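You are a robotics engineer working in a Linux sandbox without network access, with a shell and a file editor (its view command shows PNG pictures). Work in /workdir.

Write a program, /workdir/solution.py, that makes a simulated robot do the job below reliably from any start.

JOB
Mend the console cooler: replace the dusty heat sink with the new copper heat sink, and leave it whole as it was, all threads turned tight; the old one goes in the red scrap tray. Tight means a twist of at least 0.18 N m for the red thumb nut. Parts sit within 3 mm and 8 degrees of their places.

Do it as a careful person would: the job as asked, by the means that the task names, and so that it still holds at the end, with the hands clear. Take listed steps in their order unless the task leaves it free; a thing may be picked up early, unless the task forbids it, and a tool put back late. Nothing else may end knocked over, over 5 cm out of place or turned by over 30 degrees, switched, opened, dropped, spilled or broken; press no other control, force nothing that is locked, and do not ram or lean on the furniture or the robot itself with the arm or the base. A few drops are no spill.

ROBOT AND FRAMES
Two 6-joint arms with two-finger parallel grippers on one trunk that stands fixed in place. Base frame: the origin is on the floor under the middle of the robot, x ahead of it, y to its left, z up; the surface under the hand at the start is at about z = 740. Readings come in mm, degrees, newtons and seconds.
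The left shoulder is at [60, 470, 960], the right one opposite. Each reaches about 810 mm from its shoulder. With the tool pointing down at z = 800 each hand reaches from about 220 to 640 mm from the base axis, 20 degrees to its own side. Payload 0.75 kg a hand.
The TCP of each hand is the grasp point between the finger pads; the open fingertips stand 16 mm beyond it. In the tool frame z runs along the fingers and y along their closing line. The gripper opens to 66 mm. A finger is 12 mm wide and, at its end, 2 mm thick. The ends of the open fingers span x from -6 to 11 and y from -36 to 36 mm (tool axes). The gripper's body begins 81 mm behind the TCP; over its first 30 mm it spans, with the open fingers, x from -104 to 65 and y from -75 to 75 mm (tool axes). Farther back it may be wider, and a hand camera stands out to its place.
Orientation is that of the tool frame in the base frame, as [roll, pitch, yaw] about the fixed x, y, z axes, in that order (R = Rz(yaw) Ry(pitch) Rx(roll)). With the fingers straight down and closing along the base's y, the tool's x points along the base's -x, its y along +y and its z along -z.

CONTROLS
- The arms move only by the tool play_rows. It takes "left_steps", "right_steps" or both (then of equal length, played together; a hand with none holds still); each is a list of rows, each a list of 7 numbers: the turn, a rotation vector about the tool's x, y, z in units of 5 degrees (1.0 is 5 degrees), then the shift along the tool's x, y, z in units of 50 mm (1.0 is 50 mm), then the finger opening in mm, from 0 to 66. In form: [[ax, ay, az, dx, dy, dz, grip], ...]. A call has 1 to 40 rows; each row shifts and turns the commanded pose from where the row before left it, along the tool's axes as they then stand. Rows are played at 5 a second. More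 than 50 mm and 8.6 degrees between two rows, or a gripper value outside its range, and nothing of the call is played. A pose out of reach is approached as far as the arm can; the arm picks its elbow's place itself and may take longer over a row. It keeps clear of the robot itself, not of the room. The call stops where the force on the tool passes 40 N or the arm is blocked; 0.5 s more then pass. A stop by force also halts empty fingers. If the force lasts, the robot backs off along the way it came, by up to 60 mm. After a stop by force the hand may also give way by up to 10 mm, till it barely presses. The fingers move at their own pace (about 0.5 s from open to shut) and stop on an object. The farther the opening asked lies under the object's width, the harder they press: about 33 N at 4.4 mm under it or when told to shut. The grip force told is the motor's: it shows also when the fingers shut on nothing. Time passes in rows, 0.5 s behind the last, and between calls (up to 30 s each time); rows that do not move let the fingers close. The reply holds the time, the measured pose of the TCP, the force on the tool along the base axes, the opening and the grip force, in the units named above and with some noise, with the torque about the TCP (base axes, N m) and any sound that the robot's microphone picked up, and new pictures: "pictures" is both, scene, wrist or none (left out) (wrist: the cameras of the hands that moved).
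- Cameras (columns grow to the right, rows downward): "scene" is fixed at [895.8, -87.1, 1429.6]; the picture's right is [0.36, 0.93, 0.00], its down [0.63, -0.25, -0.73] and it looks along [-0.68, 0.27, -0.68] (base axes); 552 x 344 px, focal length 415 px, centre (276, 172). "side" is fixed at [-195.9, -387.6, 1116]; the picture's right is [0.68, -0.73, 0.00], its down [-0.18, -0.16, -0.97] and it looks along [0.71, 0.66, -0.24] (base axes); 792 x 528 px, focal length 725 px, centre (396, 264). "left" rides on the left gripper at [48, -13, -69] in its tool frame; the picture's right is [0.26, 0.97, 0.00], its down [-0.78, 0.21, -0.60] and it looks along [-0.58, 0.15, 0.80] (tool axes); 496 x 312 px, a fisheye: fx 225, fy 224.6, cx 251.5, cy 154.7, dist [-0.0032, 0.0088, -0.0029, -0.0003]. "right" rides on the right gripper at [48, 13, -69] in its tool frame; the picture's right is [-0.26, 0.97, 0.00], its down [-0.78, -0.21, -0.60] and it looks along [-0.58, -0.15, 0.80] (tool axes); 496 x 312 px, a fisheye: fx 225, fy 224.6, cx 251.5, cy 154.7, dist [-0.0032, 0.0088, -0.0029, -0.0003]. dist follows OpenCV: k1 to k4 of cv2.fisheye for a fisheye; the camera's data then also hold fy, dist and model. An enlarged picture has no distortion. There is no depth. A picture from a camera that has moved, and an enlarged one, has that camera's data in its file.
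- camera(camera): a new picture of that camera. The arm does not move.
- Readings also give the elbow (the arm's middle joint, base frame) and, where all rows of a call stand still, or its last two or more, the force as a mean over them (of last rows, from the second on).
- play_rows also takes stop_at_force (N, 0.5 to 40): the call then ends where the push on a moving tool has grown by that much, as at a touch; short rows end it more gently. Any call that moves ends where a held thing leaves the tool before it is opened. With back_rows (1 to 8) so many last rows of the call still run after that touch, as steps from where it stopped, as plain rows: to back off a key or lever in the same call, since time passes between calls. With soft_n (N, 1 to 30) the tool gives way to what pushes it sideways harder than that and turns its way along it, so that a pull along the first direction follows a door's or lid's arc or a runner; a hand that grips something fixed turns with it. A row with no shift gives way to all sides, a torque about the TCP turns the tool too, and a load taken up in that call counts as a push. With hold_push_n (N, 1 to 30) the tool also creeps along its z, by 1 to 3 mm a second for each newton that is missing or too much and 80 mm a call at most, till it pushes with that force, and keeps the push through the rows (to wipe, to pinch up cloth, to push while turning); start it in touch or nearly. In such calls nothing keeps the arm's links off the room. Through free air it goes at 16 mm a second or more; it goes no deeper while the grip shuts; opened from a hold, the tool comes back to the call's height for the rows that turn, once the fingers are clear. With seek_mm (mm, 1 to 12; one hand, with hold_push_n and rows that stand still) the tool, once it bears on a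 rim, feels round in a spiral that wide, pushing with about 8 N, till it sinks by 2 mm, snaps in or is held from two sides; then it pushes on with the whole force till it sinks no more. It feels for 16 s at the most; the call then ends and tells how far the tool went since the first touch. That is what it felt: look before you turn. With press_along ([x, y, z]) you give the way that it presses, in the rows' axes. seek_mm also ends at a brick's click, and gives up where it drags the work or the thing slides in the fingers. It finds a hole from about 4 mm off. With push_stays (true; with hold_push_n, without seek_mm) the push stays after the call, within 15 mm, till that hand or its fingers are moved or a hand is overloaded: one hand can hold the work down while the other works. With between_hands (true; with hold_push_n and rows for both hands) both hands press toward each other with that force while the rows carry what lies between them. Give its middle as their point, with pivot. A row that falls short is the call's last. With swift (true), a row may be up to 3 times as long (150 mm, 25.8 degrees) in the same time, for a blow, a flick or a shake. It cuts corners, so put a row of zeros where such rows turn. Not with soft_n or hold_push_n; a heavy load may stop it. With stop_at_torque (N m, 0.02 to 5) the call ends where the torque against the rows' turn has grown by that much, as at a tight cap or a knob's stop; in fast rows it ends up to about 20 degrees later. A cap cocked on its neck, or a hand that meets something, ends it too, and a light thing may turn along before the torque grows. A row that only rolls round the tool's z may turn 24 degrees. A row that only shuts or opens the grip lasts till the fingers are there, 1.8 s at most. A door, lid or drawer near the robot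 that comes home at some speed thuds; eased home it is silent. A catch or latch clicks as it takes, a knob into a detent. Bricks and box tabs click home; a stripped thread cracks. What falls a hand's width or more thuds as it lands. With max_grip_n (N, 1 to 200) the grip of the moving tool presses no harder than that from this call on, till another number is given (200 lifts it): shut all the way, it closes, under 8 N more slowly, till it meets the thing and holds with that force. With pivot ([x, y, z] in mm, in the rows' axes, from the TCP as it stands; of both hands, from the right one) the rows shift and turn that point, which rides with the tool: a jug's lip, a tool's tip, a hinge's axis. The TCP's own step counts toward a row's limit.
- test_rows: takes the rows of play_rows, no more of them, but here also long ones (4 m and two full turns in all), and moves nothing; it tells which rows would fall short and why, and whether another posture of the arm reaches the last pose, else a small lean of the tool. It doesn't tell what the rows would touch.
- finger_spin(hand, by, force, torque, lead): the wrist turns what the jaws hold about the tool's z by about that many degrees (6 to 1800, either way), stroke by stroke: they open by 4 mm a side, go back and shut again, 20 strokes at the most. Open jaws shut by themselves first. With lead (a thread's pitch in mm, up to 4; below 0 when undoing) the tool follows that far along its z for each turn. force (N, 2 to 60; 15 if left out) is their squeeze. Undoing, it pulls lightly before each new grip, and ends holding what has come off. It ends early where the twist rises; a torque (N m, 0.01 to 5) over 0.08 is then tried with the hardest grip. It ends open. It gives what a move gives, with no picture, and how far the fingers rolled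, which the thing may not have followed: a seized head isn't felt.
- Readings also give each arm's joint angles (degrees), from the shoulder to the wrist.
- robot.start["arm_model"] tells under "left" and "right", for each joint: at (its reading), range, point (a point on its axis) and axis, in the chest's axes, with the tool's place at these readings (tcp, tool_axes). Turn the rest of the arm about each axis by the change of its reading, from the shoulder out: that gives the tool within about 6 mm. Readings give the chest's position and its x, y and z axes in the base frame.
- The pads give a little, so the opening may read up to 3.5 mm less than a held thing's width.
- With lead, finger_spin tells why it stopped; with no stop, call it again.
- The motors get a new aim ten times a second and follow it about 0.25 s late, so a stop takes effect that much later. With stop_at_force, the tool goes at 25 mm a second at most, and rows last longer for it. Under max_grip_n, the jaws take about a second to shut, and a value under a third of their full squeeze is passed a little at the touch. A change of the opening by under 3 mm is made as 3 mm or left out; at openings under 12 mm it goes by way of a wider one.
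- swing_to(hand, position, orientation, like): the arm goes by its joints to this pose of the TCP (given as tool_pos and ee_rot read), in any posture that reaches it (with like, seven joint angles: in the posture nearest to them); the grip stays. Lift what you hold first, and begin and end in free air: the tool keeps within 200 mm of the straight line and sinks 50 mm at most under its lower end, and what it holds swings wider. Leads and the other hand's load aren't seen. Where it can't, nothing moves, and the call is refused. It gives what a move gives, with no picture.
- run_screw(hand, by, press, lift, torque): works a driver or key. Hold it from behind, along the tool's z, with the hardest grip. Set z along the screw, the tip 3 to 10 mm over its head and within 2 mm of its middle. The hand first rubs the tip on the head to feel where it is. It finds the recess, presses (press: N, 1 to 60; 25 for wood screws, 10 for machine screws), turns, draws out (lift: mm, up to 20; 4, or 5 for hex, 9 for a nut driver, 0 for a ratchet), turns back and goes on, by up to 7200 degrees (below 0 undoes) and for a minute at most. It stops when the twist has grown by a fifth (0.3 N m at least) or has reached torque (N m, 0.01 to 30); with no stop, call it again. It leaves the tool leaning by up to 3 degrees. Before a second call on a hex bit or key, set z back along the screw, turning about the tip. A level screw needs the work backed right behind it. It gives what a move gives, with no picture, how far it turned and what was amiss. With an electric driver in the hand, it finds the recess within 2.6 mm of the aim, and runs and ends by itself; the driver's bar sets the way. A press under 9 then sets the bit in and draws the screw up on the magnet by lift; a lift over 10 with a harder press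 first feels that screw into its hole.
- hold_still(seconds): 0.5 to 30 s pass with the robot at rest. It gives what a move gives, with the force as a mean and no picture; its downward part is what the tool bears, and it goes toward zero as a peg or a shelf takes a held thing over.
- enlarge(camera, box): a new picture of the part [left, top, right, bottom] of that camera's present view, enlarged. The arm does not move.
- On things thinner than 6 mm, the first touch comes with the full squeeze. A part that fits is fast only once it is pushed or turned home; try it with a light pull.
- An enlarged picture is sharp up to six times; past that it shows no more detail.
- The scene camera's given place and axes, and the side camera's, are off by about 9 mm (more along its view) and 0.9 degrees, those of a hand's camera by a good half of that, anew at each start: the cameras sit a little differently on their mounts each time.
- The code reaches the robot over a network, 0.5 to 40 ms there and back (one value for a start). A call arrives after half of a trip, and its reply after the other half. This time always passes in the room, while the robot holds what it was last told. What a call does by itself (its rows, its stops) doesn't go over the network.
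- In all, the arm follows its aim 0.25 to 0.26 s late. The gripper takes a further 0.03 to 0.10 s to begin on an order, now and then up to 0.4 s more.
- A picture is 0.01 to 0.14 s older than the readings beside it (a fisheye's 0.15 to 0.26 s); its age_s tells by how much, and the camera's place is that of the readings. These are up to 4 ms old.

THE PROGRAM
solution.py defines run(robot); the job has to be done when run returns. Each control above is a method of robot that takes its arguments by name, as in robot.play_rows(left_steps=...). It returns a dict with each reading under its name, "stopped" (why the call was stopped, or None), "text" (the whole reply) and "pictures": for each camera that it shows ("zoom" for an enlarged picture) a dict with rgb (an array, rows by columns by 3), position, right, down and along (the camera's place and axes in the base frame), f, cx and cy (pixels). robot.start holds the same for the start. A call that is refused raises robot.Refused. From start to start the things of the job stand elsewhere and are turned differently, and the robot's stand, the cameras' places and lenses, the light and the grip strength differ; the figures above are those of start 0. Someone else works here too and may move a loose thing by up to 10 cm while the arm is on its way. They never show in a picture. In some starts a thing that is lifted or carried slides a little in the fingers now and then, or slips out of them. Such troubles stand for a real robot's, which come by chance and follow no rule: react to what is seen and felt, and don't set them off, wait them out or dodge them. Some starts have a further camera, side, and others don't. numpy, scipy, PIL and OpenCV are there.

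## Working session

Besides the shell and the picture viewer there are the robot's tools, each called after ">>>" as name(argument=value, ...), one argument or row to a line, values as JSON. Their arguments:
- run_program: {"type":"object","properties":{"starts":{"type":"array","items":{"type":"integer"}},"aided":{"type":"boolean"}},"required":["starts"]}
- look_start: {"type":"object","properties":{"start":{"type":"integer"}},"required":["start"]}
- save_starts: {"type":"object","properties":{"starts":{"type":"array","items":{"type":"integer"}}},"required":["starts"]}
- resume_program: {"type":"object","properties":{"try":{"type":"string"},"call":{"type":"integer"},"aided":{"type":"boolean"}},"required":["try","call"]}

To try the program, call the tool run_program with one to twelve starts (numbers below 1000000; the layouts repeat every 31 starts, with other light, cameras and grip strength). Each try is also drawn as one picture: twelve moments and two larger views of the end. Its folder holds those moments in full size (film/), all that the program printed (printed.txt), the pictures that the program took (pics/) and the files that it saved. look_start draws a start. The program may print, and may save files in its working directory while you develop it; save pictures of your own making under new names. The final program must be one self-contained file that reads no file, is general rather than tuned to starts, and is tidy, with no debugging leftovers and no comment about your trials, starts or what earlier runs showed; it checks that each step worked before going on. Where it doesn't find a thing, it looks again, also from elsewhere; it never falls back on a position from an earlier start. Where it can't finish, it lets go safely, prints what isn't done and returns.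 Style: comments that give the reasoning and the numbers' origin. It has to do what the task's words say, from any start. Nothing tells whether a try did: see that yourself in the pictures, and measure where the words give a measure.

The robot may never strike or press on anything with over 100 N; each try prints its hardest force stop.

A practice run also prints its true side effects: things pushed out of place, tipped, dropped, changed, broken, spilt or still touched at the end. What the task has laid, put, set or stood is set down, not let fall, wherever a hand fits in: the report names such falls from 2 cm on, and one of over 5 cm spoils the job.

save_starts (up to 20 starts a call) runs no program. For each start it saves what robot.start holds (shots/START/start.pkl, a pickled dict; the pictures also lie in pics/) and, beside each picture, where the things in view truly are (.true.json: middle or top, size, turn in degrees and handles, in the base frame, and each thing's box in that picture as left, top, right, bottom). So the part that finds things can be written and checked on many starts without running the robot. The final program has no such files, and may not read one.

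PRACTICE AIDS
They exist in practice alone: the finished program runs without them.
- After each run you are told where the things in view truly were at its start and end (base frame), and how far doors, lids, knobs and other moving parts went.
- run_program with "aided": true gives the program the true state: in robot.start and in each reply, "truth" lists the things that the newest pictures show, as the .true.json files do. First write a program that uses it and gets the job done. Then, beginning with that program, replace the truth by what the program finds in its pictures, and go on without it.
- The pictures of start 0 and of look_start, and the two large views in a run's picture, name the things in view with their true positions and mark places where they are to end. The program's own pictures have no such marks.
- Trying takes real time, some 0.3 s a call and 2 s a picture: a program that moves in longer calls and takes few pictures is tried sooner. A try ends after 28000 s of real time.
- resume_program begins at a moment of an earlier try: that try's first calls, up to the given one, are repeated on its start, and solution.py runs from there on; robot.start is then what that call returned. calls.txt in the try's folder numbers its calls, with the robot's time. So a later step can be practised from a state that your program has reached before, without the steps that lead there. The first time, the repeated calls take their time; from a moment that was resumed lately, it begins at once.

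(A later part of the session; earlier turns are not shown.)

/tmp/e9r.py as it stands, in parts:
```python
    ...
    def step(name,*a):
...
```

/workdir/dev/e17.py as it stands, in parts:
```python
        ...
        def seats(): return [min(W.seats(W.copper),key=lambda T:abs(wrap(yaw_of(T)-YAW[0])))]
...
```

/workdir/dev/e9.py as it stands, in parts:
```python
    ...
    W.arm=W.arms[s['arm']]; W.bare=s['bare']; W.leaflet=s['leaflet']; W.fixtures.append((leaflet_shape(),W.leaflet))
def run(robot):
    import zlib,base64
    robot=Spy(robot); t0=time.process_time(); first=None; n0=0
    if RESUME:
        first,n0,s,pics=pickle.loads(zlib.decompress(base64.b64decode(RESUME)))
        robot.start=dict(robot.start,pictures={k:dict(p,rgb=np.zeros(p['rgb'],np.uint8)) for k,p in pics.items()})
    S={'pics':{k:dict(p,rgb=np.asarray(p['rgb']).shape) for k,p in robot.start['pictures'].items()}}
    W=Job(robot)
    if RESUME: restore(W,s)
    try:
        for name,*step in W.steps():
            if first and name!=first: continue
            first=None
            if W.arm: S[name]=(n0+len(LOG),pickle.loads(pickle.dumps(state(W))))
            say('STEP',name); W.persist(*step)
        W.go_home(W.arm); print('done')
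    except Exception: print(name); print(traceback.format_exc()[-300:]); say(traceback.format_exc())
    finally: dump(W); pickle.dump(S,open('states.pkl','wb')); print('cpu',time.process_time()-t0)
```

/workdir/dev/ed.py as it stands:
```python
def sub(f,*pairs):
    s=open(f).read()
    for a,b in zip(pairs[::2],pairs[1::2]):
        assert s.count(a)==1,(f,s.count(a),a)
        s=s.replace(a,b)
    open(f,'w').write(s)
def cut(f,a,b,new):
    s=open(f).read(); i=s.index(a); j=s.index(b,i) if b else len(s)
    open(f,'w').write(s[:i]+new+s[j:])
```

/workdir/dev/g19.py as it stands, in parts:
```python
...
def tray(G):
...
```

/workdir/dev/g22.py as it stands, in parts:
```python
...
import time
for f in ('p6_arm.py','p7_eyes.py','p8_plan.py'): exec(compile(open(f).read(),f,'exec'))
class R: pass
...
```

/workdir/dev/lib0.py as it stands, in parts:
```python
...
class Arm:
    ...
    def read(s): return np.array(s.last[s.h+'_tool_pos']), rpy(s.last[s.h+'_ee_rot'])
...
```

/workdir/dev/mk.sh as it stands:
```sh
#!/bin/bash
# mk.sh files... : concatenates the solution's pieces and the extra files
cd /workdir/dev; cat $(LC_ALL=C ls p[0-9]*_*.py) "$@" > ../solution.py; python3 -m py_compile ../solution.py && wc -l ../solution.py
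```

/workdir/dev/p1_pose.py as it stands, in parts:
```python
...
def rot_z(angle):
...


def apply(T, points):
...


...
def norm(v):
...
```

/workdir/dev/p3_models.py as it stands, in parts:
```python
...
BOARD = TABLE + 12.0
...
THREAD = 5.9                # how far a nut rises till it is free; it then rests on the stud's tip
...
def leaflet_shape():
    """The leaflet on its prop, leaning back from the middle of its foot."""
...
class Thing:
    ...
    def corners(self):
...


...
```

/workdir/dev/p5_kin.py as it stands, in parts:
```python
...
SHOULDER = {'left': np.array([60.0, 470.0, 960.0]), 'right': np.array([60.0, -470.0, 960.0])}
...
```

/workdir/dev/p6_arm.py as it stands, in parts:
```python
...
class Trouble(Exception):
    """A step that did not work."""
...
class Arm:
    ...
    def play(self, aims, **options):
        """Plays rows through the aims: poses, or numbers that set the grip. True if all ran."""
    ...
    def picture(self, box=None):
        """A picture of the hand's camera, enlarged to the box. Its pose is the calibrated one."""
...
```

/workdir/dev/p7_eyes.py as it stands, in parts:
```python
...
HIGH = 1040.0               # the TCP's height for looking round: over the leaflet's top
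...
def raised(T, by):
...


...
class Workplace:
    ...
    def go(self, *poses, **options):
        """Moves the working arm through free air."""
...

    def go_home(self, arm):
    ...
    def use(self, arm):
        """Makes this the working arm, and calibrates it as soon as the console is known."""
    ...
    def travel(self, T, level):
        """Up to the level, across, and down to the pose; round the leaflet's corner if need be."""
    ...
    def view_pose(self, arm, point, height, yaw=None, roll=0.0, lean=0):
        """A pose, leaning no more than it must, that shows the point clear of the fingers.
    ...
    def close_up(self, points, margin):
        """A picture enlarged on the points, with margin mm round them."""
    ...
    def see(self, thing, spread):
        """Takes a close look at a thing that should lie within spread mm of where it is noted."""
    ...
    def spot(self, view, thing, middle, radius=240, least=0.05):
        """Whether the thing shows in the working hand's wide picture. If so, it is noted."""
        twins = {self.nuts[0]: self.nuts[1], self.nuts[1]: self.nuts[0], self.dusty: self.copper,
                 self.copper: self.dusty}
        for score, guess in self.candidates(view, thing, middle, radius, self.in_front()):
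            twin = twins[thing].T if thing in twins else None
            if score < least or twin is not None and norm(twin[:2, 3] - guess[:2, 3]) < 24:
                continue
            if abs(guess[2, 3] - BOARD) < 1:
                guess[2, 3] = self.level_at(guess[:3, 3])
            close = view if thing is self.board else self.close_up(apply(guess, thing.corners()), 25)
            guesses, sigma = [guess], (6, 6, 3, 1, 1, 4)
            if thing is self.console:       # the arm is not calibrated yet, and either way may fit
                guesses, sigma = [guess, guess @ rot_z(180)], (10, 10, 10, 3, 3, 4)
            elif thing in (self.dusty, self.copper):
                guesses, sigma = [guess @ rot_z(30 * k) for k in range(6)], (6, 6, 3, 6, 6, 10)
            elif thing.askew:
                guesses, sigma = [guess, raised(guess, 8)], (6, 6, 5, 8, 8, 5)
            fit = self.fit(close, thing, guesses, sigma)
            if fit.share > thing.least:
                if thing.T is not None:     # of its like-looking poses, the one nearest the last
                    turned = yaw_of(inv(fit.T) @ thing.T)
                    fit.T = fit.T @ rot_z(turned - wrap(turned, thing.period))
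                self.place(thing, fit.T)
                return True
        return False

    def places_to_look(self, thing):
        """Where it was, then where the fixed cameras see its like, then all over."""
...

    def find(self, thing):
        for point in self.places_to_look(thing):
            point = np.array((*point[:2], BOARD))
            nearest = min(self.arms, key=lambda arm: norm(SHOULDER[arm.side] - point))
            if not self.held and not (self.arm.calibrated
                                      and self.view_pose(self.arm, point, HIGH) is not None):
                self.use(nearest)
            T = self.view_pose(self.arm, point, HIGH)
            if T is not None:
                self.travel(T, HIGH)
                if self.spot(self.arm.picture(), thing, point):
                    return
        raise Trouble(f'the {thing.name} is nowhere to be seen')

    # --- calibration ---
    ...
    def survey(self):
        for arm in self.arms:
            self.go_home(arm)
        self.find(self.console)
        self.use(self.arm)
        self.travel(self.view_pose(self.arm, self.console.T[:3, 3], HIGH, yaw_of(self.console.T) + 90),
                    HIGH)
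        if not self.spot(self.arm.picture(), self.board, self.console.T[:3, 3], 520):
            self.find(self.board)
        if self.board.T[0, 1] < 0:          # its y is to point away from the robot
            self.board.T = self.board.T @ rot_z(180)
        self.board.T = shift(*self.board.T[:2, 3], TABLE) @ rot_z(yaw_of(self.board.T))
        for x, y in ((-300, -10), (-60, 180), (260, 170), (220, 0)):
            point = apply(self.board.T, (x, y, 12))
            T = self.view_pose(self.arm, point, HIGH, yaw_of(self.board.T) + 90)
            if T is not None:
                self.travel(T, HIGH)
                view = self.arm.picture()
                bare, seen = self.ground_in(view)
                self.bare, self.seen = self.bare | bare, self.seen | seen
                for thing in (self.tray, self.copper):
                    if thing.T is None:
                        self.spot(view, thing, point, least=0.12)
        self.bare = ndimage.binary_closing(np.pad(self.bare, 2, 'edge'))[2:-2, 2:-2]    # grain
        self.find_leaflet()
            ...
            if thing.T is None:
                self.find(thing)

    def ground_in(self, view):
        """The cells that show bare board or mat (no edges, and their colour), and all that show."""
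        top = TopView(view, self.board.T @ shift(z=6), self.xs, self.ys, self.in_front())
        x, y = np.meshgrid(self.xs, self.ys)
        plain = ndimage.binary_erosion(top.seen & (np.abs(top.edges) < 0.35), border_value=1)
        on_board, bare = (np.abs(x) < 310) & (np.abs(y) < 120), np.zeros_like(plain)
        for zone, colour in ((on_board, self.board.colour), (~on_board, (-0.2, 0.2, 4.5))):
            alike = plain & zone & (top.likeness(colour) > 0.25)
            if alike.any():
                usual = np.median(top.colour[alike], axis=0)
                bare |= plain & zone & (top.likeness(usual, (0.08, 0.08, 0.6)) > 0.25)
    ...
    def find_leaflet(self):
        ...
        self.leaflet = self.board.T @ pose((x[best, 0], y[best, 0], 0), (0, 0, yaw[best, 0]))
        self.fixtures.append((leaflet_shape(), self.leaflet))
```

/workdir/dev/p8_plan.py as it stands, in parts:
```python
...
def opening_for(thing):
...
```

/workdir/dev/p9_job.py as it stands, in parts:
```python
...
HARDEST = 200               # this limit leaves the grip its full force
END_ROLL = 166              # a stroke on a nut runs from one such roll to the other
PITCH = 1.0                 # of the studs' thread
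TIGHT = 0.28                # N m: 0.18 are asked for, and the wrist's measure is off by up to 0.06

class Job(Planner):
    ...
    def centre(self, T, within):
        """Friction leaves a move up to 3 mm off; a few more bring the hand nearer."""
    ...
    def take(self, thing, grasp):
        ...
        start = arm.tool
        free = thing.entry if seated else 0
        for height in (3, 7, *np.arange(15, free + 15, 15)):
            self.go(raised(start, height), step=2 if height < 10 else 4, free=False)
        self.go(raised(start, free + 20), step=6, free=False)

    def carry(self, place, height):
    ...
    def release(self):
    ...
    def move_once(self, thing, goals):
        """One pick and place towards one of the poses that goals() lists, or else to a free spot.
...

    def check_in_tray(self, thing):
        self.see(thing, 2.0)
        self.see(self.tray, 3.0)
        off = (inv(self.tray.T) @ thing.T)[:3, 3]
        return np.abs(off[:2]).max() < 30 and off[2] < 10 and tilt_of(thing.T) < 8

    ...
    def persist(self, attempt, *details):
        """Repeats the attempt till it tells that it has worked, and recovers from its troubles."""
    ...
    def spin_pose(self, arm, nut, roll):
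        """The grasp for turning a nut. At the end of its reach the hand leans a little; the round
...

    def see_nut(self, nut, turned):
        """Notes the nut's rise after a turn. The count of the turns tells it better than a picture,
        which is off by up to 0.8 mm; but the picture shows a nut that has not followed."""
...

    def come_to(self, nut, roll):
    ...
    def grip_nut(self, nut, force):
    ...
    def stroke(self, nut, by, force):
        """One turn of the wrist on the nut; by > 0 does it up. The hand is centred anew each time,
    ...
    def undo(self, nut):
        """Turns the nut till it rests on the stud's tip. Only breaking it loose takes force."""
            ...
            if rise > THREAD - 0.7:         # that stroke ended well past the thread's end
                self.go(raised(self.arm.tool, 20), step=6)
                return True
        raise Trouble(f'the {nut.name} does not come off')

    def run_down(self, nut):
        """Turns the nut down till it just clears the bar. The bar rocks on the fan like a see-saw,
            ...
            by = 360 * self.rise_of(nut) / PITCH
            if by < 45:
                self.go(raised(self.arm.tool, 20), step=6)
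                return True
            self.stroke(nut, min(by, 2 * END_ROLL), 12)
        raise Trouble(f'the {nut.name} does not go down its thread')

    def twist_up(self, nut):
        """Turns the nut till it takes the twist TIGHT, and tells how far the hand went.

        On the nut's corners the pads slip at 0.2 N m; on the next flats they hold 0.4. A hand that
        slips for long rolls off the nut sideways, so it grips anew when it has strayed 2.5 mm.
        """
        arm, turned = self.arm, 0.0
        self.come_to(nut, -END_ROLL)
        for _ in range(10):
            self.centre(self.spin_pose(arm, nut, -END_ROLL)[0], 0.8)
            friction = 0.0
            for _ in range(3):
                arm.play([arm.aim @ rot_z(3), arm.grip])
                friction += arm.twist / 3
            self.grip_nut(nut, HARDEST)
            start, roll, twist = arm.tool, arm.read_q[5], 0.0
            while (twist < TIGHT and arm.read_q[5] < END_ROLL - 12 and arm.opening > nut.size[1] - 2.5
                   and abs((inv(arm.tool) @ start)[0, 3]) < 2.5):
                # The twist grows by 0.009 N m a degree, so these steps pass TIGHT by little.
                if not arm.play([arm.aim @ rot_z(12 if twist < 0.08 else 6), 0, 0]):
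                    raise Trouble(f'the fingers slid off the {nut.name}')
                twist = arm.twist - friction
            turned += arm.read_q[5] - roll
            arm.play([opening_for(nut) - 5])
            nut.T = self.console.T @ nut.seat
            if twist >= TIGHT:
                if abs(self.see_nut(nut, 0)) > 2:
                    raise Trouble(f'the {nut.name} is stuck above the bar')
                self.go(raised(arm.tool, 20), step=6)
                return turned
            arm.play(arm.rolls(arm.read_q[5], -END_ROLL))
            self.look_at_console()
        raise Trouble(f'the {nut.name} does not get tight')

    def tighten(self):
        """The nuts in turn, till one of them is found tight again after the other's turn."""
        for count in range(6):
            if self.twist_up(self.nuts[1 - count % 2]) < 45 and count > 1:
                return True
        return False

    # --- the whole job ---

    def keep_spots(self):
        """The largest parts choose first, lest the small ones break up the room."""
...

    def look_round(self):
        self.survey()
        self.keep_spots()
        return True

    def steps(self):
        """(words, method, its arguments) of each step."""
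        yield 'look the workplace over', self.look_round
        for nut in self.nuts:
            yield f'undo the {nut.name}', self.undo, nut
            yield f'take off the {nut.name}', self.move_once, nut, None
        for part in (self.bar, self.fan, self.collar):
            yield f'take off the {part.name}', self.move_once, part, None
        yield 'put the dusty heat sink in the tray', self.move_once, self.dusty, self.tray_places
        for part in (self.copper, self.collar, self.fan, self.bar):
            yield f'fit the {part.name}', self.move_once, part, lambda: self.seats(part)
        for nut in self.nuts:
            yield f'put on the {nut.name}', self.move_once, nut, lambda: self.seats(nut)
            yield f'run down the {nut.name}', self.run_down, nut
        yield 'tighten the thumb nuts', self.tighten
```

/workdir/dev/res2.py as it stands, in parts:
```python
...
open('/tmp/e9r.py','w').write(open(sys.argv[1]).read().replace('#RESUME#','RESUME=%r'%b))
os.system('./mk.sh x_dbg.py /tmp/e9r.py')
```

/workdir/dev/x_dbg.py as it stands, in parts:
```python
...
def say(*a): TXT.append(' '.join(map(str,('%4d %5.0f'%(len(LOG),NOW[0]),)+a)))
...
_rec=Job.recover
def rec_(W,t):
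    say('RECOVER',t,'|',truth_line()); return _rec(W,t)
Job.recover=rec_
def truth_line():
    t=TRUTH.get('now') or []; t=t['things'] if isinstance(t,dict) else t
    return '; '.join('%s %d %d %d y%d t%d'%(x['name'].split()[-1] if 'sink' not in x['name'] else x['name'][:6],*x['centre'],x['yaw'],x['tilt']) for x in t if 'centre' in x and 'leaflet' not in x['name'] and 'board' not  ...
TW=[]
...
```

```bash
cd /workdir/dev; cp p9_job.py old_p9b.py; cp p7_eyes.py old_p7b.py; python3 - <<'E'
exec(open('ed.py').read())
f='p9_job.py'
sub(f,'''        free = thing.entry if seated else 0
        for height in (3, 7, *np.arange(15, free + 15, 15)):
            self.go(raised(start, height), step=2 if height < 10 else 4, free=False)
        self.go(raised(start, free + 20), step=6, free=False)
''','''        for height in (3, 7):
            self.go(raised(start, height), step=2, free=False)
        if seated and thing in self.nuts and self.console_lifted(thing):
            self.go(start, step=2, free=False)
            self.release()
            thing.seated = True
            raise Trouble(f'the {thing.name} is still on its thread')
        free = thing.entry if seated else 0
        for height in np.arange(15, free + 15, 15):
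            self.go(raised(start, height), step=4, free=False)
        self.go(raised(start, free + 20), step=6, free=False)

    def console_lifted(self, nut):
        """The console is too light to be felt hanging on a nut, but it shows: by half the lift."""
        view = self.close_up(apply(self.console.T, self.console.corners()), 0)
        fit = self.fit(view, self.console, [self.console.T], (3, 3, 4, 2, 2, 2))
        return ((fit.T - self.console.T) @ nut.seat)[2, 3] > 3.5
''',
'''    def check_in_tray(self, thing):
''','''    def fit_part(self, part):
        return self.move_once(part, lambda: self.seats(part))

    def check_in_tray(self, thing):
''',
'''            self.find(thing)
            thing.seated = False
''','''            self.find(thing)
            thing.seated = thing in self.nuts and self.on_stud(thing)

    def give_up(self):
        """Sets down what is held, if that can be done, and clears the hands away."""
        for last in (self.back_off, lambda: self.held and self.persist(self.move_once, self.held, None),
                     lambda: self.go_home(self.arm)):
            try:
                last()
            except (Trouble, self.robot.Refused) as trouble:
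                print('While letting go:', trouble)
''',
'''    def see_nut(self, nut, turned):
''','''    def on_stud(self, nut):
        off = (inv(self.console.T @ nut.seat) @ nut.T)[:3, 3]
        return norm(off[:2]) < 4 and -4 < off[2] < THREAD + 4

    def see_nut(self, nut, turned):
''',
'''                self.go(raised(self.arm.tool, 20), step=6)
                return True
        raise Trouble(f'the {nut.name} does not come off')
''','''                return self.go(raised(self.arm.tool, 20), step=6)
        raise Trouble(f'the {nut.name} does not come off')

    def remove_nut(self, nut):
        if nut.seated:
            self.undo(nut)
        return self.move_once(nut, None)
''',
'''            if by < 45:
                self.go(raised(self.arm.tool, 20), step=6)
                return True
            self.stroke(nut, min(by, 2 * END_ROLL), 12)
        raise Trouble(f'the {nut.name} does not go down its thread')
''','''            if by < 15:
                self.go(raised(self.arm.tool, 20), step=6)
                return True
            self.stroke(nut, min(by, 2 * END_ROLL), 12)
        nut.seated = False      # it has not caught, so it is lifted and put on anew
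        raise Trouble(f'the {nut.name} does not go down its thread')

    def replace_nut(self, nut):
        return (nut.seated or self.fit_part(nut)) and self.run_down(nut)
''')
cut(f,'    def twist_up(self','    # --- the whole job','''    def twist_up(self, nut):
        """Turns the nut by a share of what it lacks, and tells whether it took the twist TIGHT.

        On the nut's corners the pads slip at 0.2 N m; on the next flats they hold 0.4. A hand that
        slips for long rolls off the nut sideways, so it lets go when it has strayed 2.5 mm.
        """
        arm = self.arm
        self.centre(self.spin_pose(arm, nut, -END_ROLL)[0], 0.8)
        friction = 0.0
        for _ in range(3):
            arm.play([arm.aim @ rot_z(3), arm.grip])
            friction += arm.twist / 3
        self.grip_nut(nut, HARDEST)
        start, roll, twist = arm.tool, arm.read_q[5], 0.0
        while (twist < TIGHT and arm.read_q[5] - roll < SHARE and arm.opening > nut.size[1] - 2.5
               and abs((inv(arm.tool) @ start)[0, 3]) < 2.5):
            # The twist grows by 0.009 N m a degree, so these steps pass TIGHT by little.
            if not arm.play([arm.aim @ rot_z(12 if twist < 0.08 else 6), 0, 0]):
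                raise Trouble(f'the fingers slid off the {nut.name}')
            twist = arm.twist - friction
        arm.play([opening_for(nut) - 5])
        nut.T = self.console.T @ nut.seat
        if abs(self.see_nut(nut, 0)) > 2:
            raise Trouble(f'the {nut.name} is stuck above the bar')
        self.go(raised(arm.tool, 20), step=6)
        return twist >= TIGHT

    def tighten(self):
        """The nuts in turn, so that the bar stays level, till both have been found tight and the
        first of them again after that."""
        tight = 0
        for nut in 10 * self.nuts[::-1]:
            self.come_to(nut, -END_ROLL)
            tight = tight + 1 if self.twist_up(nut) else 0
            if tight == 3:
                return True
        raise Trouble('the thumb nuts do not get tight')

''')
cut(f,'    def look_round(self',None,'''    def look_round(self):
        self.survey()
        self.keep_spots()
        return True

    def scrap(self):
        return self.move_once(self.dusty, self.tray_places)

    def check_scrap(self):
        """Someone may have moved the tray or the old sink meanwhile."""
        if not self.held:
            self.look_down_on(self.tray.T[:3, 3])
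            if self.check_in_tray(self.dusty, 6.0):
                return True
        return self.scrap()

    def steps(self):
        """(words, method, its arguments) of each step. The leaflet gives the order of the parts."""
        covers = (self.bar, self.fan, self.collar)
        return [('look the workplace over', self.look_round),
                *((f'take off the {nut.name}', self.remove_nut, nut) for nut in self.nuts),
                *((f'take off the {part.name}', self.move_once, part, None) for part in covers),
                ('put the dusty heat sink in the tray', self.scrap),
                *((f'fit the {part.name}', self.fit_part, part) for part in (self.copper, *covers[::-1])),
                *((f'screw on the {nut.name}', self.replace_nut, nut) for nut in self.nuts),
                ('tighten the thumb nuts', self.tighten),
                ('check the scrap tray', self.check_scrap)]
''')
sub(f,'''TIGHT = 0.28 ''','''SHARE = 50                  # degrees for one nut before the other's turn: 0.14 mm of the bar's tilt
TIGHT = 0.28 ''',
'''    def check_in_tray(self, thing):
        self.see(thing, 2.0)
        self.see(self.tray, 3.0)
''','''    def check_in_tray(self, thing, spread=2.5):
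        self.see(self.tray, spread)
        self.see(thing, spread)
''')
f='p7_eyes.py'
sub(f,'''            if thing is self.console:       # the arm is not calibrated yet, and either way may fit
                guesses, sigma = [guess, guess @ rot_z(180)], (10, 10, 10, 3, 3, 4)
''','''            if thing is self.console:       # its outline fits either way round
                guesses = [guess, guess @ rot_z(180)]
                sigma = (8, 8, 2, 0.5, 0.5, 4) if self.arm.calibrated else (10, 10, 10, 3, 3, 4)
''',
'''    def find(self, thing):
        for point in self.places_to_look(thing):
            point = np.array((*point[:2], BOARD))
            nearest = min(self.arms, key=lambda arm: norm(SHOULDER[arm.side] - point))
            if not self.held and not (self.arm.calibrated
                                      and self.view_pose(self.arm, point, HIGH) is not None):
                self.use(nearest)
            T = self.view_pose(self.arm, point, HIGH)
            if T is not None:
                self.travel(T, HIGH)
                if self.spot(self.arm.picture(), thing, point):
                    return
        raise Trouble(f'the {thing.name} is nowhere to be seen')
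''','''    def look_down_on(self, point):
        """Brings a hand's camera high over the point, and tells whether one could go there."""
        point = np.array((*point[:2], BOARD))
        if not self.held and (not self.arm.calibrated or self.view_pose(self.arm, point, HIGH) is None):
            self.use(min(self.arms, key=lambda arm: norm(SHOULDER[arm.side] - point)))
        T = self.view_pose(self.arm, point, HIGH)
        if T is not None:
            self.travel(T, HIGH)
        return T is not None

    def find(self, thing):
        for point in self.places_to_look(thing):
            if self.look_down_on(point) and self.spot(self.arm.picture(), thing, point):
                return
        raise Trouble(f'the {thing.name} is nowhere to be seen')
''',
"        self.fixtures.append((leaflet_shape(), self.leaflet))","        self.fixtures[1:] = [(leaflet_shape(), self.leaflet)]")
open('pz_run.py','w').write('''

def run(robot):
    job = Job(robot)
    steps = job.steps()
    for k, (_, *step) in enumerate(steps):
        try:
            job.persist(*step)
        except (Trouble, robot.Refused) as trouble:
            print(f'Stopped, for {trouble}. Not done:', '; '.join(words for words, *_ in steps[k:]))
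            return job.clear_away()
    job.clear_away()
    print('The cooler is mended.')
''')
sub('p9_job.py','def give_up','def clear_away')
sub('mk.sh','cat $(LC_ALL=C ls p[0-9]*_*.py) "$@"','cat $(LC_ALL=C ls p[0-9]*_*.py) pz_run.py "$@"')
sub('e9.py',"        W.go_home(W.arm); print('done')","        W.clear_away(); print('done')")
sub('x_dbg.py','''def rec_(W,t):
    say('RECOVER',t,'|',truth_line()); return _rec(W,t)''','''def rec_(W,t):
    say('RECOVER',t,'|',truth_line()); return _rec(W,t)
_cl=Job.console_lifted
def cl_(W,n):
    r=_cl(W,n); say('  lifted',r); return r
Job.console_lifted=cl_''')
E
./mk.sh x_dbg.py e9.py
```

```text
1902 ../solution.py
```

>>> run_program(
  starts=[1,2],
  aided=true,
)

```text
start 1: the program ran to its end; ended at 452 s after 261 calls; force stops 0; side effects: console nut1 is still touched; picture: runs/034_start1/film.png
truly, at the start (base frame, mm): open games console middle [392.0, -117.0, 801.0], turned -140.0 degrees; copper heat sink middle [290.0, -320.0, 768.0], turned -74.0 degrees; blue air collar middle [396.0, -121.0, 813.0], turned -140.0 degrees; processor fan middle [396.0, -121.0, 822.0], turned -140.0 degrees; clamp bar middle [396.0, -121.0, 834.0], turned -140.0 degrees; red thumb nut middle [432.0, -90.0, 846.0], turned -140.0 degrees; red thumb nut middle [359.0, -152.0, 846.0], turned -140.0 degrees; dusty heat sink middle [396.0, -121.0, 787.0], turned -140.0 degrees; scrap tray top [571.0, -6.0, 756.0], turned -138.0 degrees; beige job board middle [354.0, -130.0, 746.0], turned -138.0 degrees; red scrap tray middle [571.0, -6.0, 766.0], turned -138.0 degrees; console cooler leaflet middle [527.0, -369.0, 873.0], turned -130.0 degrees
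truly, at the end (base frame, mm): open games console middle [392.0, -117.0, 801.0], turned -140.0 degrees; copper heat sink middle [290.0, -320.0, 768.0], turned -74.0 degrees; blue air collar middle [396.0, -121.0, 813.0], turned -140.0 degrees; processor fan middle [396.0, -121.0, 822.0], turned -140.0 degrees; clamp bar middle [396.0, -121.0, 834.0], turned -141.0 degrees; red thumb nut middle [337.0, -256.0, 759.0], turned 27.0 degrees; red thumb nut middle [375.0, -324.0, 1083.0], turned 20.0 degrees; dusty heat sink middle [396.0, -121.0, 787.0], turned -140.0 degrees; scrap tray top [572.0, -6.0, 756.0], turned -138.0 degrees; console cooler leaflet middle [527.0, -369.0, 873.0], turned -130.0 degrees; beige job board middle [354.0, -130.0, 746.0], turned -138.0 degrees
Trying again: the spot for the first thumb nut is no longer bare
Trying again: the spot for the first thumb nut is no longer bare
Trying again: the spot for the first thumb nut is no longer bare
Trying again: the spot for the first thumb nut is no longer bare
Trying again: the spot for the first thumb nut is no longer bare
Trying again: the spot for the first thumb nut is no longer bare
Trying again: the spot for the first thumb nut is no longer bare
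Trying again: the spot for the first thumb nut is no longer bare
Trying again: the spot for the second thumb nut is no longer bare
Trying again: there is no way to move the second thumb nut
Trying again: there is no way to move the second thumb nut
Trying again: there is no way to move the second thumb nut
Trying again: there is no way to move the second thumb nut
Trying again: there is no way to move the second thumb nut
Trying again: there is no way to move the second thumb nut
Trying again: there is no way to move the second thumb nut
Trying again: there is no way to move the second thumb nut
take off the second thumb nut
_plan(W,t,g); say('  plan',t.name,o[0].side,'lean %.0f'%(180-tilt_of(o[1])),o[2][:3,3].round(),'%.0f'%yaw_of(o[2]),o[3]); return o
  File "solution.py", line 1331, in plan
    raise Trouble(f'there is no way to move the {thing.name}')
<run_path>.Trouble: there is no way to move the second thumb nut

cpu 45.153610242

start 2: the program ran to its end; ended at 510 s after 323 calls; force stops 0; side effects: none; picture: runs/034_start2/film.png
truly, at the start (base frame, mm): open games console middle [355.0, -2.0, 801.0], turned -91.0 degrees; copper heat sink middle [398.0, -171.0, 768.0], turned 10.0 degrees; blue air collar middle [360.0, -2.0, 813.0], turned -91.0 degrees; processor fan middle [360.0, -2.0, 822.0], turned -91.0 degrees; clamp bar middle [360.0, -2.0, 834.0], turned -91.0 degrees; red thumb nut middle [361.0, 46.0, 846.0], turned -91.0 degrees; red thumb nut middle [358.0, -50.0, 846.0], turned -91.0 degrees; dusty heat sink middle [360.0, -2.0, 787.0], turned -91.0 degrees; scrap tray top [455.0, 241.0, 756.0], turned -96.0 degrees; beige job board middle [375.0, 3.0, 746.0], turned -96.0 degrees; red scrap tray middle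 [455.0, 241.0, 766.0], turned -96.0 degrees; console cooler leaflet middle [677.0, 8.0, 873.0], turned -93.0 degrees
truly, at the end (base frame, mm): open games console middle [355.0, -2.0, 801.0], turned -92.0 degrees; copper heat sink middle [398.0, -171.0, 768.0], turned 10.0 degrees; blue air collar middle [360.0, -2.0, 813.0], turned -91.0 degrees; processor fan middle [361.0, -2.0, 822.0], turned -91.0 degrees; clamp bar middle [357.0, -240.0, 756.0], turned -21.0 degrees; red thumb nut middle [545.0, 398.0, 747.0], turned 77.0 degrees; red thumb nut middle [314.0, -165.0, 759.0], turned 53.0 degrees; dusty heat sink middle [360.0, -2.0, 787.0], turned -92.0 degrees; scrap tray top [455.0, 241.0, 756.0], turned -96.0 degrees; red scrap tray middle [455.0, 241.0, 766.0], turned -96.0 degrees
Trying again: the spot for the first thumb nut is no longer bare
Trying again: the spot for the first thumb nut is no longer bare
Trying again: the spot for the first thumb nut is no longer bare
Trying again: the spot for the clamp bar is no longer bare
Trying again: the fan is not where it was
Trying again: there is no way to move the fan
Trying again: there is no way to move the fan
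Trying again: there is no way to move the fan
Trying again: there is no way to move the fan
Trying again: there is no way to move the fan
Trying again: there is no way to move the fan
Trying again: the right arm was stopped: None
Trying again: the right arm was stopped: None
take off the fan
  ~~~^^^^^^^^^^
  File "solution.py", line 1385, in go
    super().go(*poses, **options)
    ~~~~~~~~~~^^^^^^^^^^^^^^^^^^^
  File "solution.py", line 872, in go
    raise Trouble(f'the {self.arm.side} arm was stopped: {self.arm.reply["stopped"]}')
<run_path>.Trouble: the right arm was stopped: None

cpu 38.578111156
```

```bash
cd /workdir; cut -c1-230 runs/034_start1/log.txt | grep -v "lift miss\|grip \|rolled" | head -120; cat dev/sv.py
```

```text
   0     0 STEP look the workplace over
   4     7   cand p0 console [('0.27', 407, -98), ('0.12', 728, 313), ('0.12', 593, 220)]
   7    11   cand p1 console [('0.13', 404, -125), ('0.06', 503, -32), ('0.04', 533, -161)]
   9    13   fit p2 console 0.75 1192 moved [  4.6   2.7  -1.6   0.1   2.  175.9]
  26    42 calibrated right [-0.37  0.42 -0.48  0.91 -0.07  0.02] [ 55.28  11.21 -73.24] console [ 398.56 -120.15  752.  ] -140.2
  29    48   cand p9 job board [('0.32', 355, -127), ('0.26', 658, -532), ('0.24', 469, -319)]
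  29    48   fit p9 job board 0.60 149 moved [-2.  -1.5 -2.3 -0.6 -0.8  0.1]
  32    54   cand p10 scrap tray [('0.61', 571, -4), ('0.06', 516, -53), ('0.05', 522, 51)]
  34    56   fit p11 scrap tray 0.88 162 moved [ 2.  -1.  -1.1 -0.4 -0.1  0.8]
  34    56   cand p11 copper heat sink [('0.08', 360, 72), ('0.05', 537, 37), ('0.04', 496, 25)]
  37    61   cand p12 copper heat sink [('0.31', 638, -437), ('0.22', 308, -311), ('0.12', 596, -431)]
  39    63   fit p13 copper heat sink 0.32 1025 moved [-15.5   8.8  -0.4   5.7   1.7  -2. ]
  41    67   fit p14 copper heat sink 0.94 1023 moved [-17.9  -5.4  -1.7   0.2   0.3  97.5]
  47    77 STEP take off the first thumb nut
  50    84   fit p17 console 0.84 697 moved [ 0.4  0.1 -0.3 -0.1 -0.1 -0. ]
  62   100   fit p18 console 0.82 621 moved [-0.3 -0.3 -0.  -0.  -0.   0. ]
  62   100   fit p18 first thumb nut 0.64 215 moved [ 0.5 -0.3 -0.6 -0.2 -0.1  0. ]
  62   100   rise 0.7 -> 0.9
  69   112   fit p19 console 0.83 624 moved [-0.   0.  -0.1 -0.  -0.   0. ]
  69   112   fit p19 first thumb nut 0.64 215 moved [ 0.3 -0.1 -0.3  0.1  0.1  0. ]
  69   112   rise 2.0 -> 1.8
  74   123   fit p20 console 0.83 622 moved [ 0.1 -0.1  0.1  0.  -0.  -0. ]
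  74   123   fit p20 first thumb nut 0.64 215 moved [ 0.4 -0.4 -0.6 -0.  -0.  -0. ]
  74   123   rise 2.6 -> 2.8
  79   134   fit p21 console 0.83 624 moved [-0. -0. -0. -0.  0.  0.]
  79   134   fit p21 first thumb nut 0.61 216 moved [ 0.2 -0.3 -0.4  0.1  0.1 -0. ]
  79   134   rise 3.7 -> 3.7
  88   147   fit p22 console 0.83 618 moved [ 0.2 -0.1 -0.1 -0.  -0.  -0. ]
  88   147   fit p22 first thumb nut 0.64 215 moved [ 0.2 -0.5 -0.4 -0.1  0.   0. ]
  88   147   rise 4.6 -> 4.6
  93   158   fit p23 console 0.83 623 moved [-0.   0.   0.   0.   0.   0.1]
  93   158   fit p23 first thumb nut 0.64 215 moved [-0.  -0.4 -0.2  0.  -0.  -0. ]
  93   158   rise 5.7 -> 5.5
  99   170   fit p24 console 0.83 639 moved [ 0.2 -0.1  0.1 -0.   0.1 -0. ]
  99   170   fit p24 first thumb nut 0.60 216 moved [ 0.1 -0.4 -0.   0.  -0.  -0. ]
  99   170   rise 6.3 -> 5.9
 100   172   plan first thumb nut right lean 0 [ 242. -158.  752.] 13 True
 104   180   fit p25 console 0.89 435 moved [-0.1 -0.3  0.2  0.1 -0.  -0. ]
 108   184   lower None 2:1.8(-0.4,-0.8)2 0:0.2(0.2,-0.3)2
 113   189   fit p26 console 0.88 414 moved [-0.3  0.3 -0.2  0.   0.   0.1]
 113   189   lifted False
 118   198   held p27 first thumb nut 0.64 184 moved [-0.4 -0.3 -0.4 -0.1  0.3  0. ]
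 118   198   taken 0.43
 118   198 RECOVER the spot for the first thumb nut is no longer bare | console 392 -117 801 y-140 t0; copper 290 -320 768 y-74 t0; collar 396 -121 813 y-140 t0; fan 396 -121 822 y-140 t0; bar 396 -121 834 y-140 t0; nut 241 -158 8
 120   201   plan first thumb nut right lean 0 [ 221. -264.  752.] 13 True
 123   205   held p28 first thumb nut 0.69 185 moved [ 0.2  0.   0.2 -0.1  0.2 -0. ]
 123   205   taken 0.74
 123   205 RECOVER the spot for the first thumb nut is no longer bare | console 392 -117 801 y-140 t0; copper 290 -320 768 y-74 t0; collar 396 -121 813 y-140 t0; fan 396 -121 822 y-140 t0; bar 396 -121 834 y-140 t0; nut 219 -265 8
 125   208   plan first thumb nut right lean 1 [ 224. -315.  752.] -2 True
 128   211   held p29 first thumb nut 0.68 188 moved [-0.6  0.2 -0.7 -0.   0.4 -0. ]
 128   211   taken 0.56
 128   211 RECOVER the spot for the first thumb nut is no longer bare | console 392 -117 801 y-140 t0; copper 290 -320 768 y-74 t0; collar 396 -121 813 y-140 t0; fan 396 -121 822 y-140 t0; bar 396 -121 834 y-140 t0; nut 221 -314 8
 130   214   plan first thumb nut right lean 1 [ 217. -366.  752.] 178 True
 133   222   held p30 first thumb nut 0.83 185 moved [ 0.3 -0.1  0.4  0.   0.3  0. ]
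 133   222   taken 0.93
 133   222 RECOVER the spot for the first thumb nut is no longer bare | console 392 -117 801 y-140 t0; copper 290 -320 768 y-74 t0; collar 396 -121 813 y-140 t0; fan 396 -121 822 y-140 t0; bar 396 -121 834 y-140 t0; nut 211 -363 8
 135   225   plan first thumb nut right lean 1 [ 287. -584.  740.] -77 True
 138   233   held p31 first thumb nut 0.77 182 moved [-0.2 -0.1 -0.3  0.  -0.3  0. ]
 138   233   taken 0.33
 138   233 RECOVER the spot for the first thumb nut is no longer bare | console 392 -117 801 y-140 t0; copper 290 -320 768 y-74 t0; collar 396 -121 813 y-140 t0; fan 396 -121 822 y-140 t0; bar 396 -121 834 y-140 t0; nut 281 -580 8
 140   237   plan first thumb nut right lean 1 [ 225. -587.  740.] 28 True
 144   248   held p32 first thumb nut 0.70 173 moved [ 0.   0.1 -1.2  0.   0.2 -0. ]
 144   248   taken 0.57
 144   248 RECOVER the spot for the first thumb nut is no longer bare | console 392 -117 801 y-140 t0; copper 290 -320 768 y-74 t0; collar 396 -121 813 y-140 t0; fan 396 -121 822 y-140 t0; bar 396 -121 834 y-140 t0; nut 223 -582 8
 146   252   plan first thumb nut right lean 1 [ 507. -197.  740.] -47 True
 150   265   held p33 first thumb nut 0.69 176 moved [ 0.3 -0.1  0.  -0.  -0.6  0. ]
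 150   265   taken 0.89
 150   265 RECOVER the spot for the first thumb nut is no longer bare | console 392 -117 801 y-140 t0; copper 290 -320 768 y-74 t0; collar 396 -121 813 y-140 t0; fan 396 -121 822 y-140 t0; bar 396 -121 834 y-140 t0; nut 510 -199 8
 152   269   plan first thumb nut right lean 1 [ 268. -623.  740.] -107 True
 155   277   held p34 first thumb nut 0.73 174 moved [-0.1  0.  -0.  -0.  -0.  -0. ]
 155   277   taken 0.44
 155   277 RECOVER the spot for the first thumb nut is no longer bare | console 392 -117 801 y-140 t0; copper 290 -320 768 y-74 t0; collar 396 -121 813 y-140 t0; fan 396 -121 822 y-140 t0; bar 396 -121 834 y-140 t0; nut 265 -619 8
 157   280   plan first thumb nut right lean 1 [ 334. -258.  752.] -137 True
 160   287   held p35 first thumb nut 0.72 176 moved [ 0.1 -0.1  0.2  0.   0.   0. ]
 160   287   taken 0.20
 167   295   lower -1.0 12:12.0(0.4,0.7)4 5:4.1(0.1,0.1)4 2:1.5(-0.4,0.2)3 -1:0.5(4.8,4.1)2 -4:-1.0(4.2,2.8)10 -7:-0.9(4.1,2.8)-2
 169   298 STEP take off the second thumb nut
 172   306   fit p36 console 0.89 429 moved [-0.3  0.7 -0.  -0.  -0.1  0.1]
 182   320   fit p37 console 0.86 373 moved [ 0.2  0.2  0.3 -0.   0.1  0. ]
 182   320   fit p37 second thumb nut 0.67 215 moved [ 0.5 -0.2 -0.9 -0.1 -0.   0. ]
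 182   320   rise 0.5 -> 0.9
 189   331   fit p38 console 0.87 377 moved [-0.3 -0.3 -0.2  0.  -0.  -0. ]
 189   331   fit p38 second thumb nut 0.63 215 moved [ 0.2 -0.1 -0.6 -0.   0.  -0. ]
 189   331   rise 1.6 -> 1.8
 198   344   fit p39 console 0.87 374 moved [ 0.2  0.2  0.  -0.   0.1 -0.1]
 198   344   fit p39 second thumb nut 0.63 215 moved [ 0.4 -0.3 -0.8 -0.1  0.1  0. ]
 198   344   rise 2.4 -> 2.8
 207   357   fit p40 console 0.87 381 moved [-0.2 -0.3 -0.1 -0.   0.   0. ]
 207   357   fit p40 second thumb nut 0.64 215 moved [ 0.3 -0.1 -0.8  0.1  0.1 -0. ]
 207   357   rise 3.3 -> 3.7
 212   367   fit p41 console 0.87 380 moved [ 0.3  0.3  0.   0.1 -0.   0. ]
 212   367   fit p41 second thumb nut 0.65 215 moved [ 0.2 -0.3 -0.8 -0.   0.1 -0. ]
 212   367   rise 4.2 -> 4.6
 219   379   fit p42 console 0.87 378 moved [-0.2  0.1  0.1 -0.   0.1 -0. ]
 219   379   fit p42 second thumb nut 0.69 215 moved [ 0.2 -0.2 -0.9  0.   0.   0. ]
 219   379   rise 5.1 -> 5.5
 224   389   fit p43 console 0.87 379 moved [ 0.3 -0.  -0.2 -0.  -0.  -0.1]
 224   389   fit p43 second thumb nut 0.60 215 moved [-0.5 -0.3 -0.5 -0.   0.  -0. ]
 224   389   rise 5.9 -> 5.9
 225   390   plan second thumb nut right lean 0 [ 383. -322.  740.] -137 True
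 229   398   fit p44 console 0.83 677 moved [-0.1 -0.3  0.3  0.1  0.  -0. ]
 233   403   lower None 2:1.9(-0.1,2.4)0 0:1.2(0.6,0.8)2
 238   407   fit p45 console 0.84 598 moved [-0.6 -0.1 -0.   0.   0.1  0. ]
 238   407   lifted False
 243   413   held p46 second thumb nut 0.68 184 moved [-0.5 -0.2 -2.8 -0.1  0.   0. ]
 243   413   taken 0.42
 243   413 RECOVER the spot for the second thumb nut is no longer bare | console 392 -117 801 y-140 t0; copper 290 -320 768 y-74 t0; collar 396 -121 813 y-140 t0; fan 396 -121 822 y-140 t0; bar 396 -121 834 y-141 t0; nut 337 -256 
 245   417 RECOVER there is no way to move the second thumb nut | console 392 -117 801 y-140 t0; copper 290 -320 768 y-74 t0; collar 396 -121 813 y-140 t0; fan 396 -121 822 y-140 t0; bar 396 -121 834 y-141 t0; nut 337 -256 759 y27
 247   421 RECOVER there is no way to move the second thumb nut | console 392 -117 801 y-140 t0; copper 290 -320 768 y-74 t0; collar 396 -121 813 y-140 t0; fan 396 -121 822 y-140 t0; bar 396 -121 834 y-141 t0; nut 337 -256 759 y27
 249   426 RECOVER there is no way to move the second thumb nut | console 392 -117 801 y-140 t0; copper 290 -320 768 y-74 t0; collar 396 -121 813 y-140 t0; fan 396 -121 822 y-140 t0; bar 396 -121 834 y-141 t0; nut 337 -256 759 y27
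 251   430 RECOVER there is no way to move the second thumb nut | console 392 -117 801 y-140 t0; copper 290 -320 768 y-74 t0; collar 396 -121 813 y-140 t0; fan 396 -121 822 y-140 t0; bar 396 -121 834 y-141 t0; nut 337 -256 759 y27
 253   434 RECOVER there is no way to move the second thumb nut | console 392 -117 801 y-140 t0; copper 290 -320 768 y-74 t0; collar 396 -121 813 y-140 t0; fan 396 -121 822 y-140 t0; bar 396 -121 834 y-141 t0; nut 337 -256 759 y27
 255   439 RECOVER there is no way to move the second thumb nut | console 392 -117 801 y-140 t0; copper 290 -320 768 y-74 t0; collar 396 -121 813 y-140 t0; fan 396 -121 822 y-140 t0; bar 396 -121 834 y-141 t0; nut 337 -256 759 y27
 257   443 RECOVER there is no way to move the second thumb nut | console 392 -117 801 y-140 t0; copper 290 -320 768 y-74 t0; collar 396 -121 813 y-140 t0; fan 396 -121 822 y-140 t0; bar 396 -121 834 y-141 t0; nut 337 -256 759 y27
 259   447 RECOVER there is no way to move the second thumb nut | console 392 -117 801 y-140 t0; copper 290 -320 768 y-74 t0; collar 396 -121 813 y-140 t0; fan 396 -121 822 y-140 t0; bar 396 -121 834 y-141 t0; nut 337 -256 759 y27
 261   452 Traceback (most recent call last):
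  File "solution.py", line 1899, in run
    say('STEP',name); W.persist(*step)
                      ~~~~~~~~~^^^^^^^
  File "solution.py", line 1554, in persist
"sv.py run cols size pics... : the logged pictures with their fits"
from v import *
def load(run):
    d=pickle.load(open(glob.glob('/workdir/runs/'+run+'*')[0]+'/log.pkl','rb'))
    return d
def pic(d,k):
    p=dict(d['pics'][k][1]); p['rgb']=cv2.imdecode(p['rgb'],1); return p
def render(d,k,size,fits=True):
    p=pic(d,k); im=np.clip((p['rgb'][...,::-1]/245.)**.7*255,0,255).astype(np.uint8); sc=size/im.shape[1]
    im=cv2.resize(im,None,fx=sc,fy=sc,interpolation=cv2.INTER_AREA if sc<1 else cv2.INTER_CUBIC); txt='p%d c%d'%(k,d['pics'][k][0])
    for f,col in zip([f for f in d['fits'] if f['pic']==k and fits],[(0,255,0),(255,0,255),(0,255,255),(255,255,0)]*3):
        for u in f['px'][::2]: cv2.circle(im,tuple(np.rint(((u+.5)*sc-.5)*16).astype(int)),11,col,-1,cv2.LINE_AA,4)
        txt+=' %s %.2f'%(f['name'].split()[0][:4]+f['name'].split()[-1][:3],f['share'])
    cv2.putText(im,txt,(4,14),0,.45,(0,255,255),1,cv2.LINE_AA); return im
if __name__=='__main__':
    d=load(sys.argv[1])
    grid([render(d,int(k.rstrip('n')),int(sys.argv[3]),k[-1]!='n') for k in sys.argv[4:]],int(sys.argv[2]))
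```

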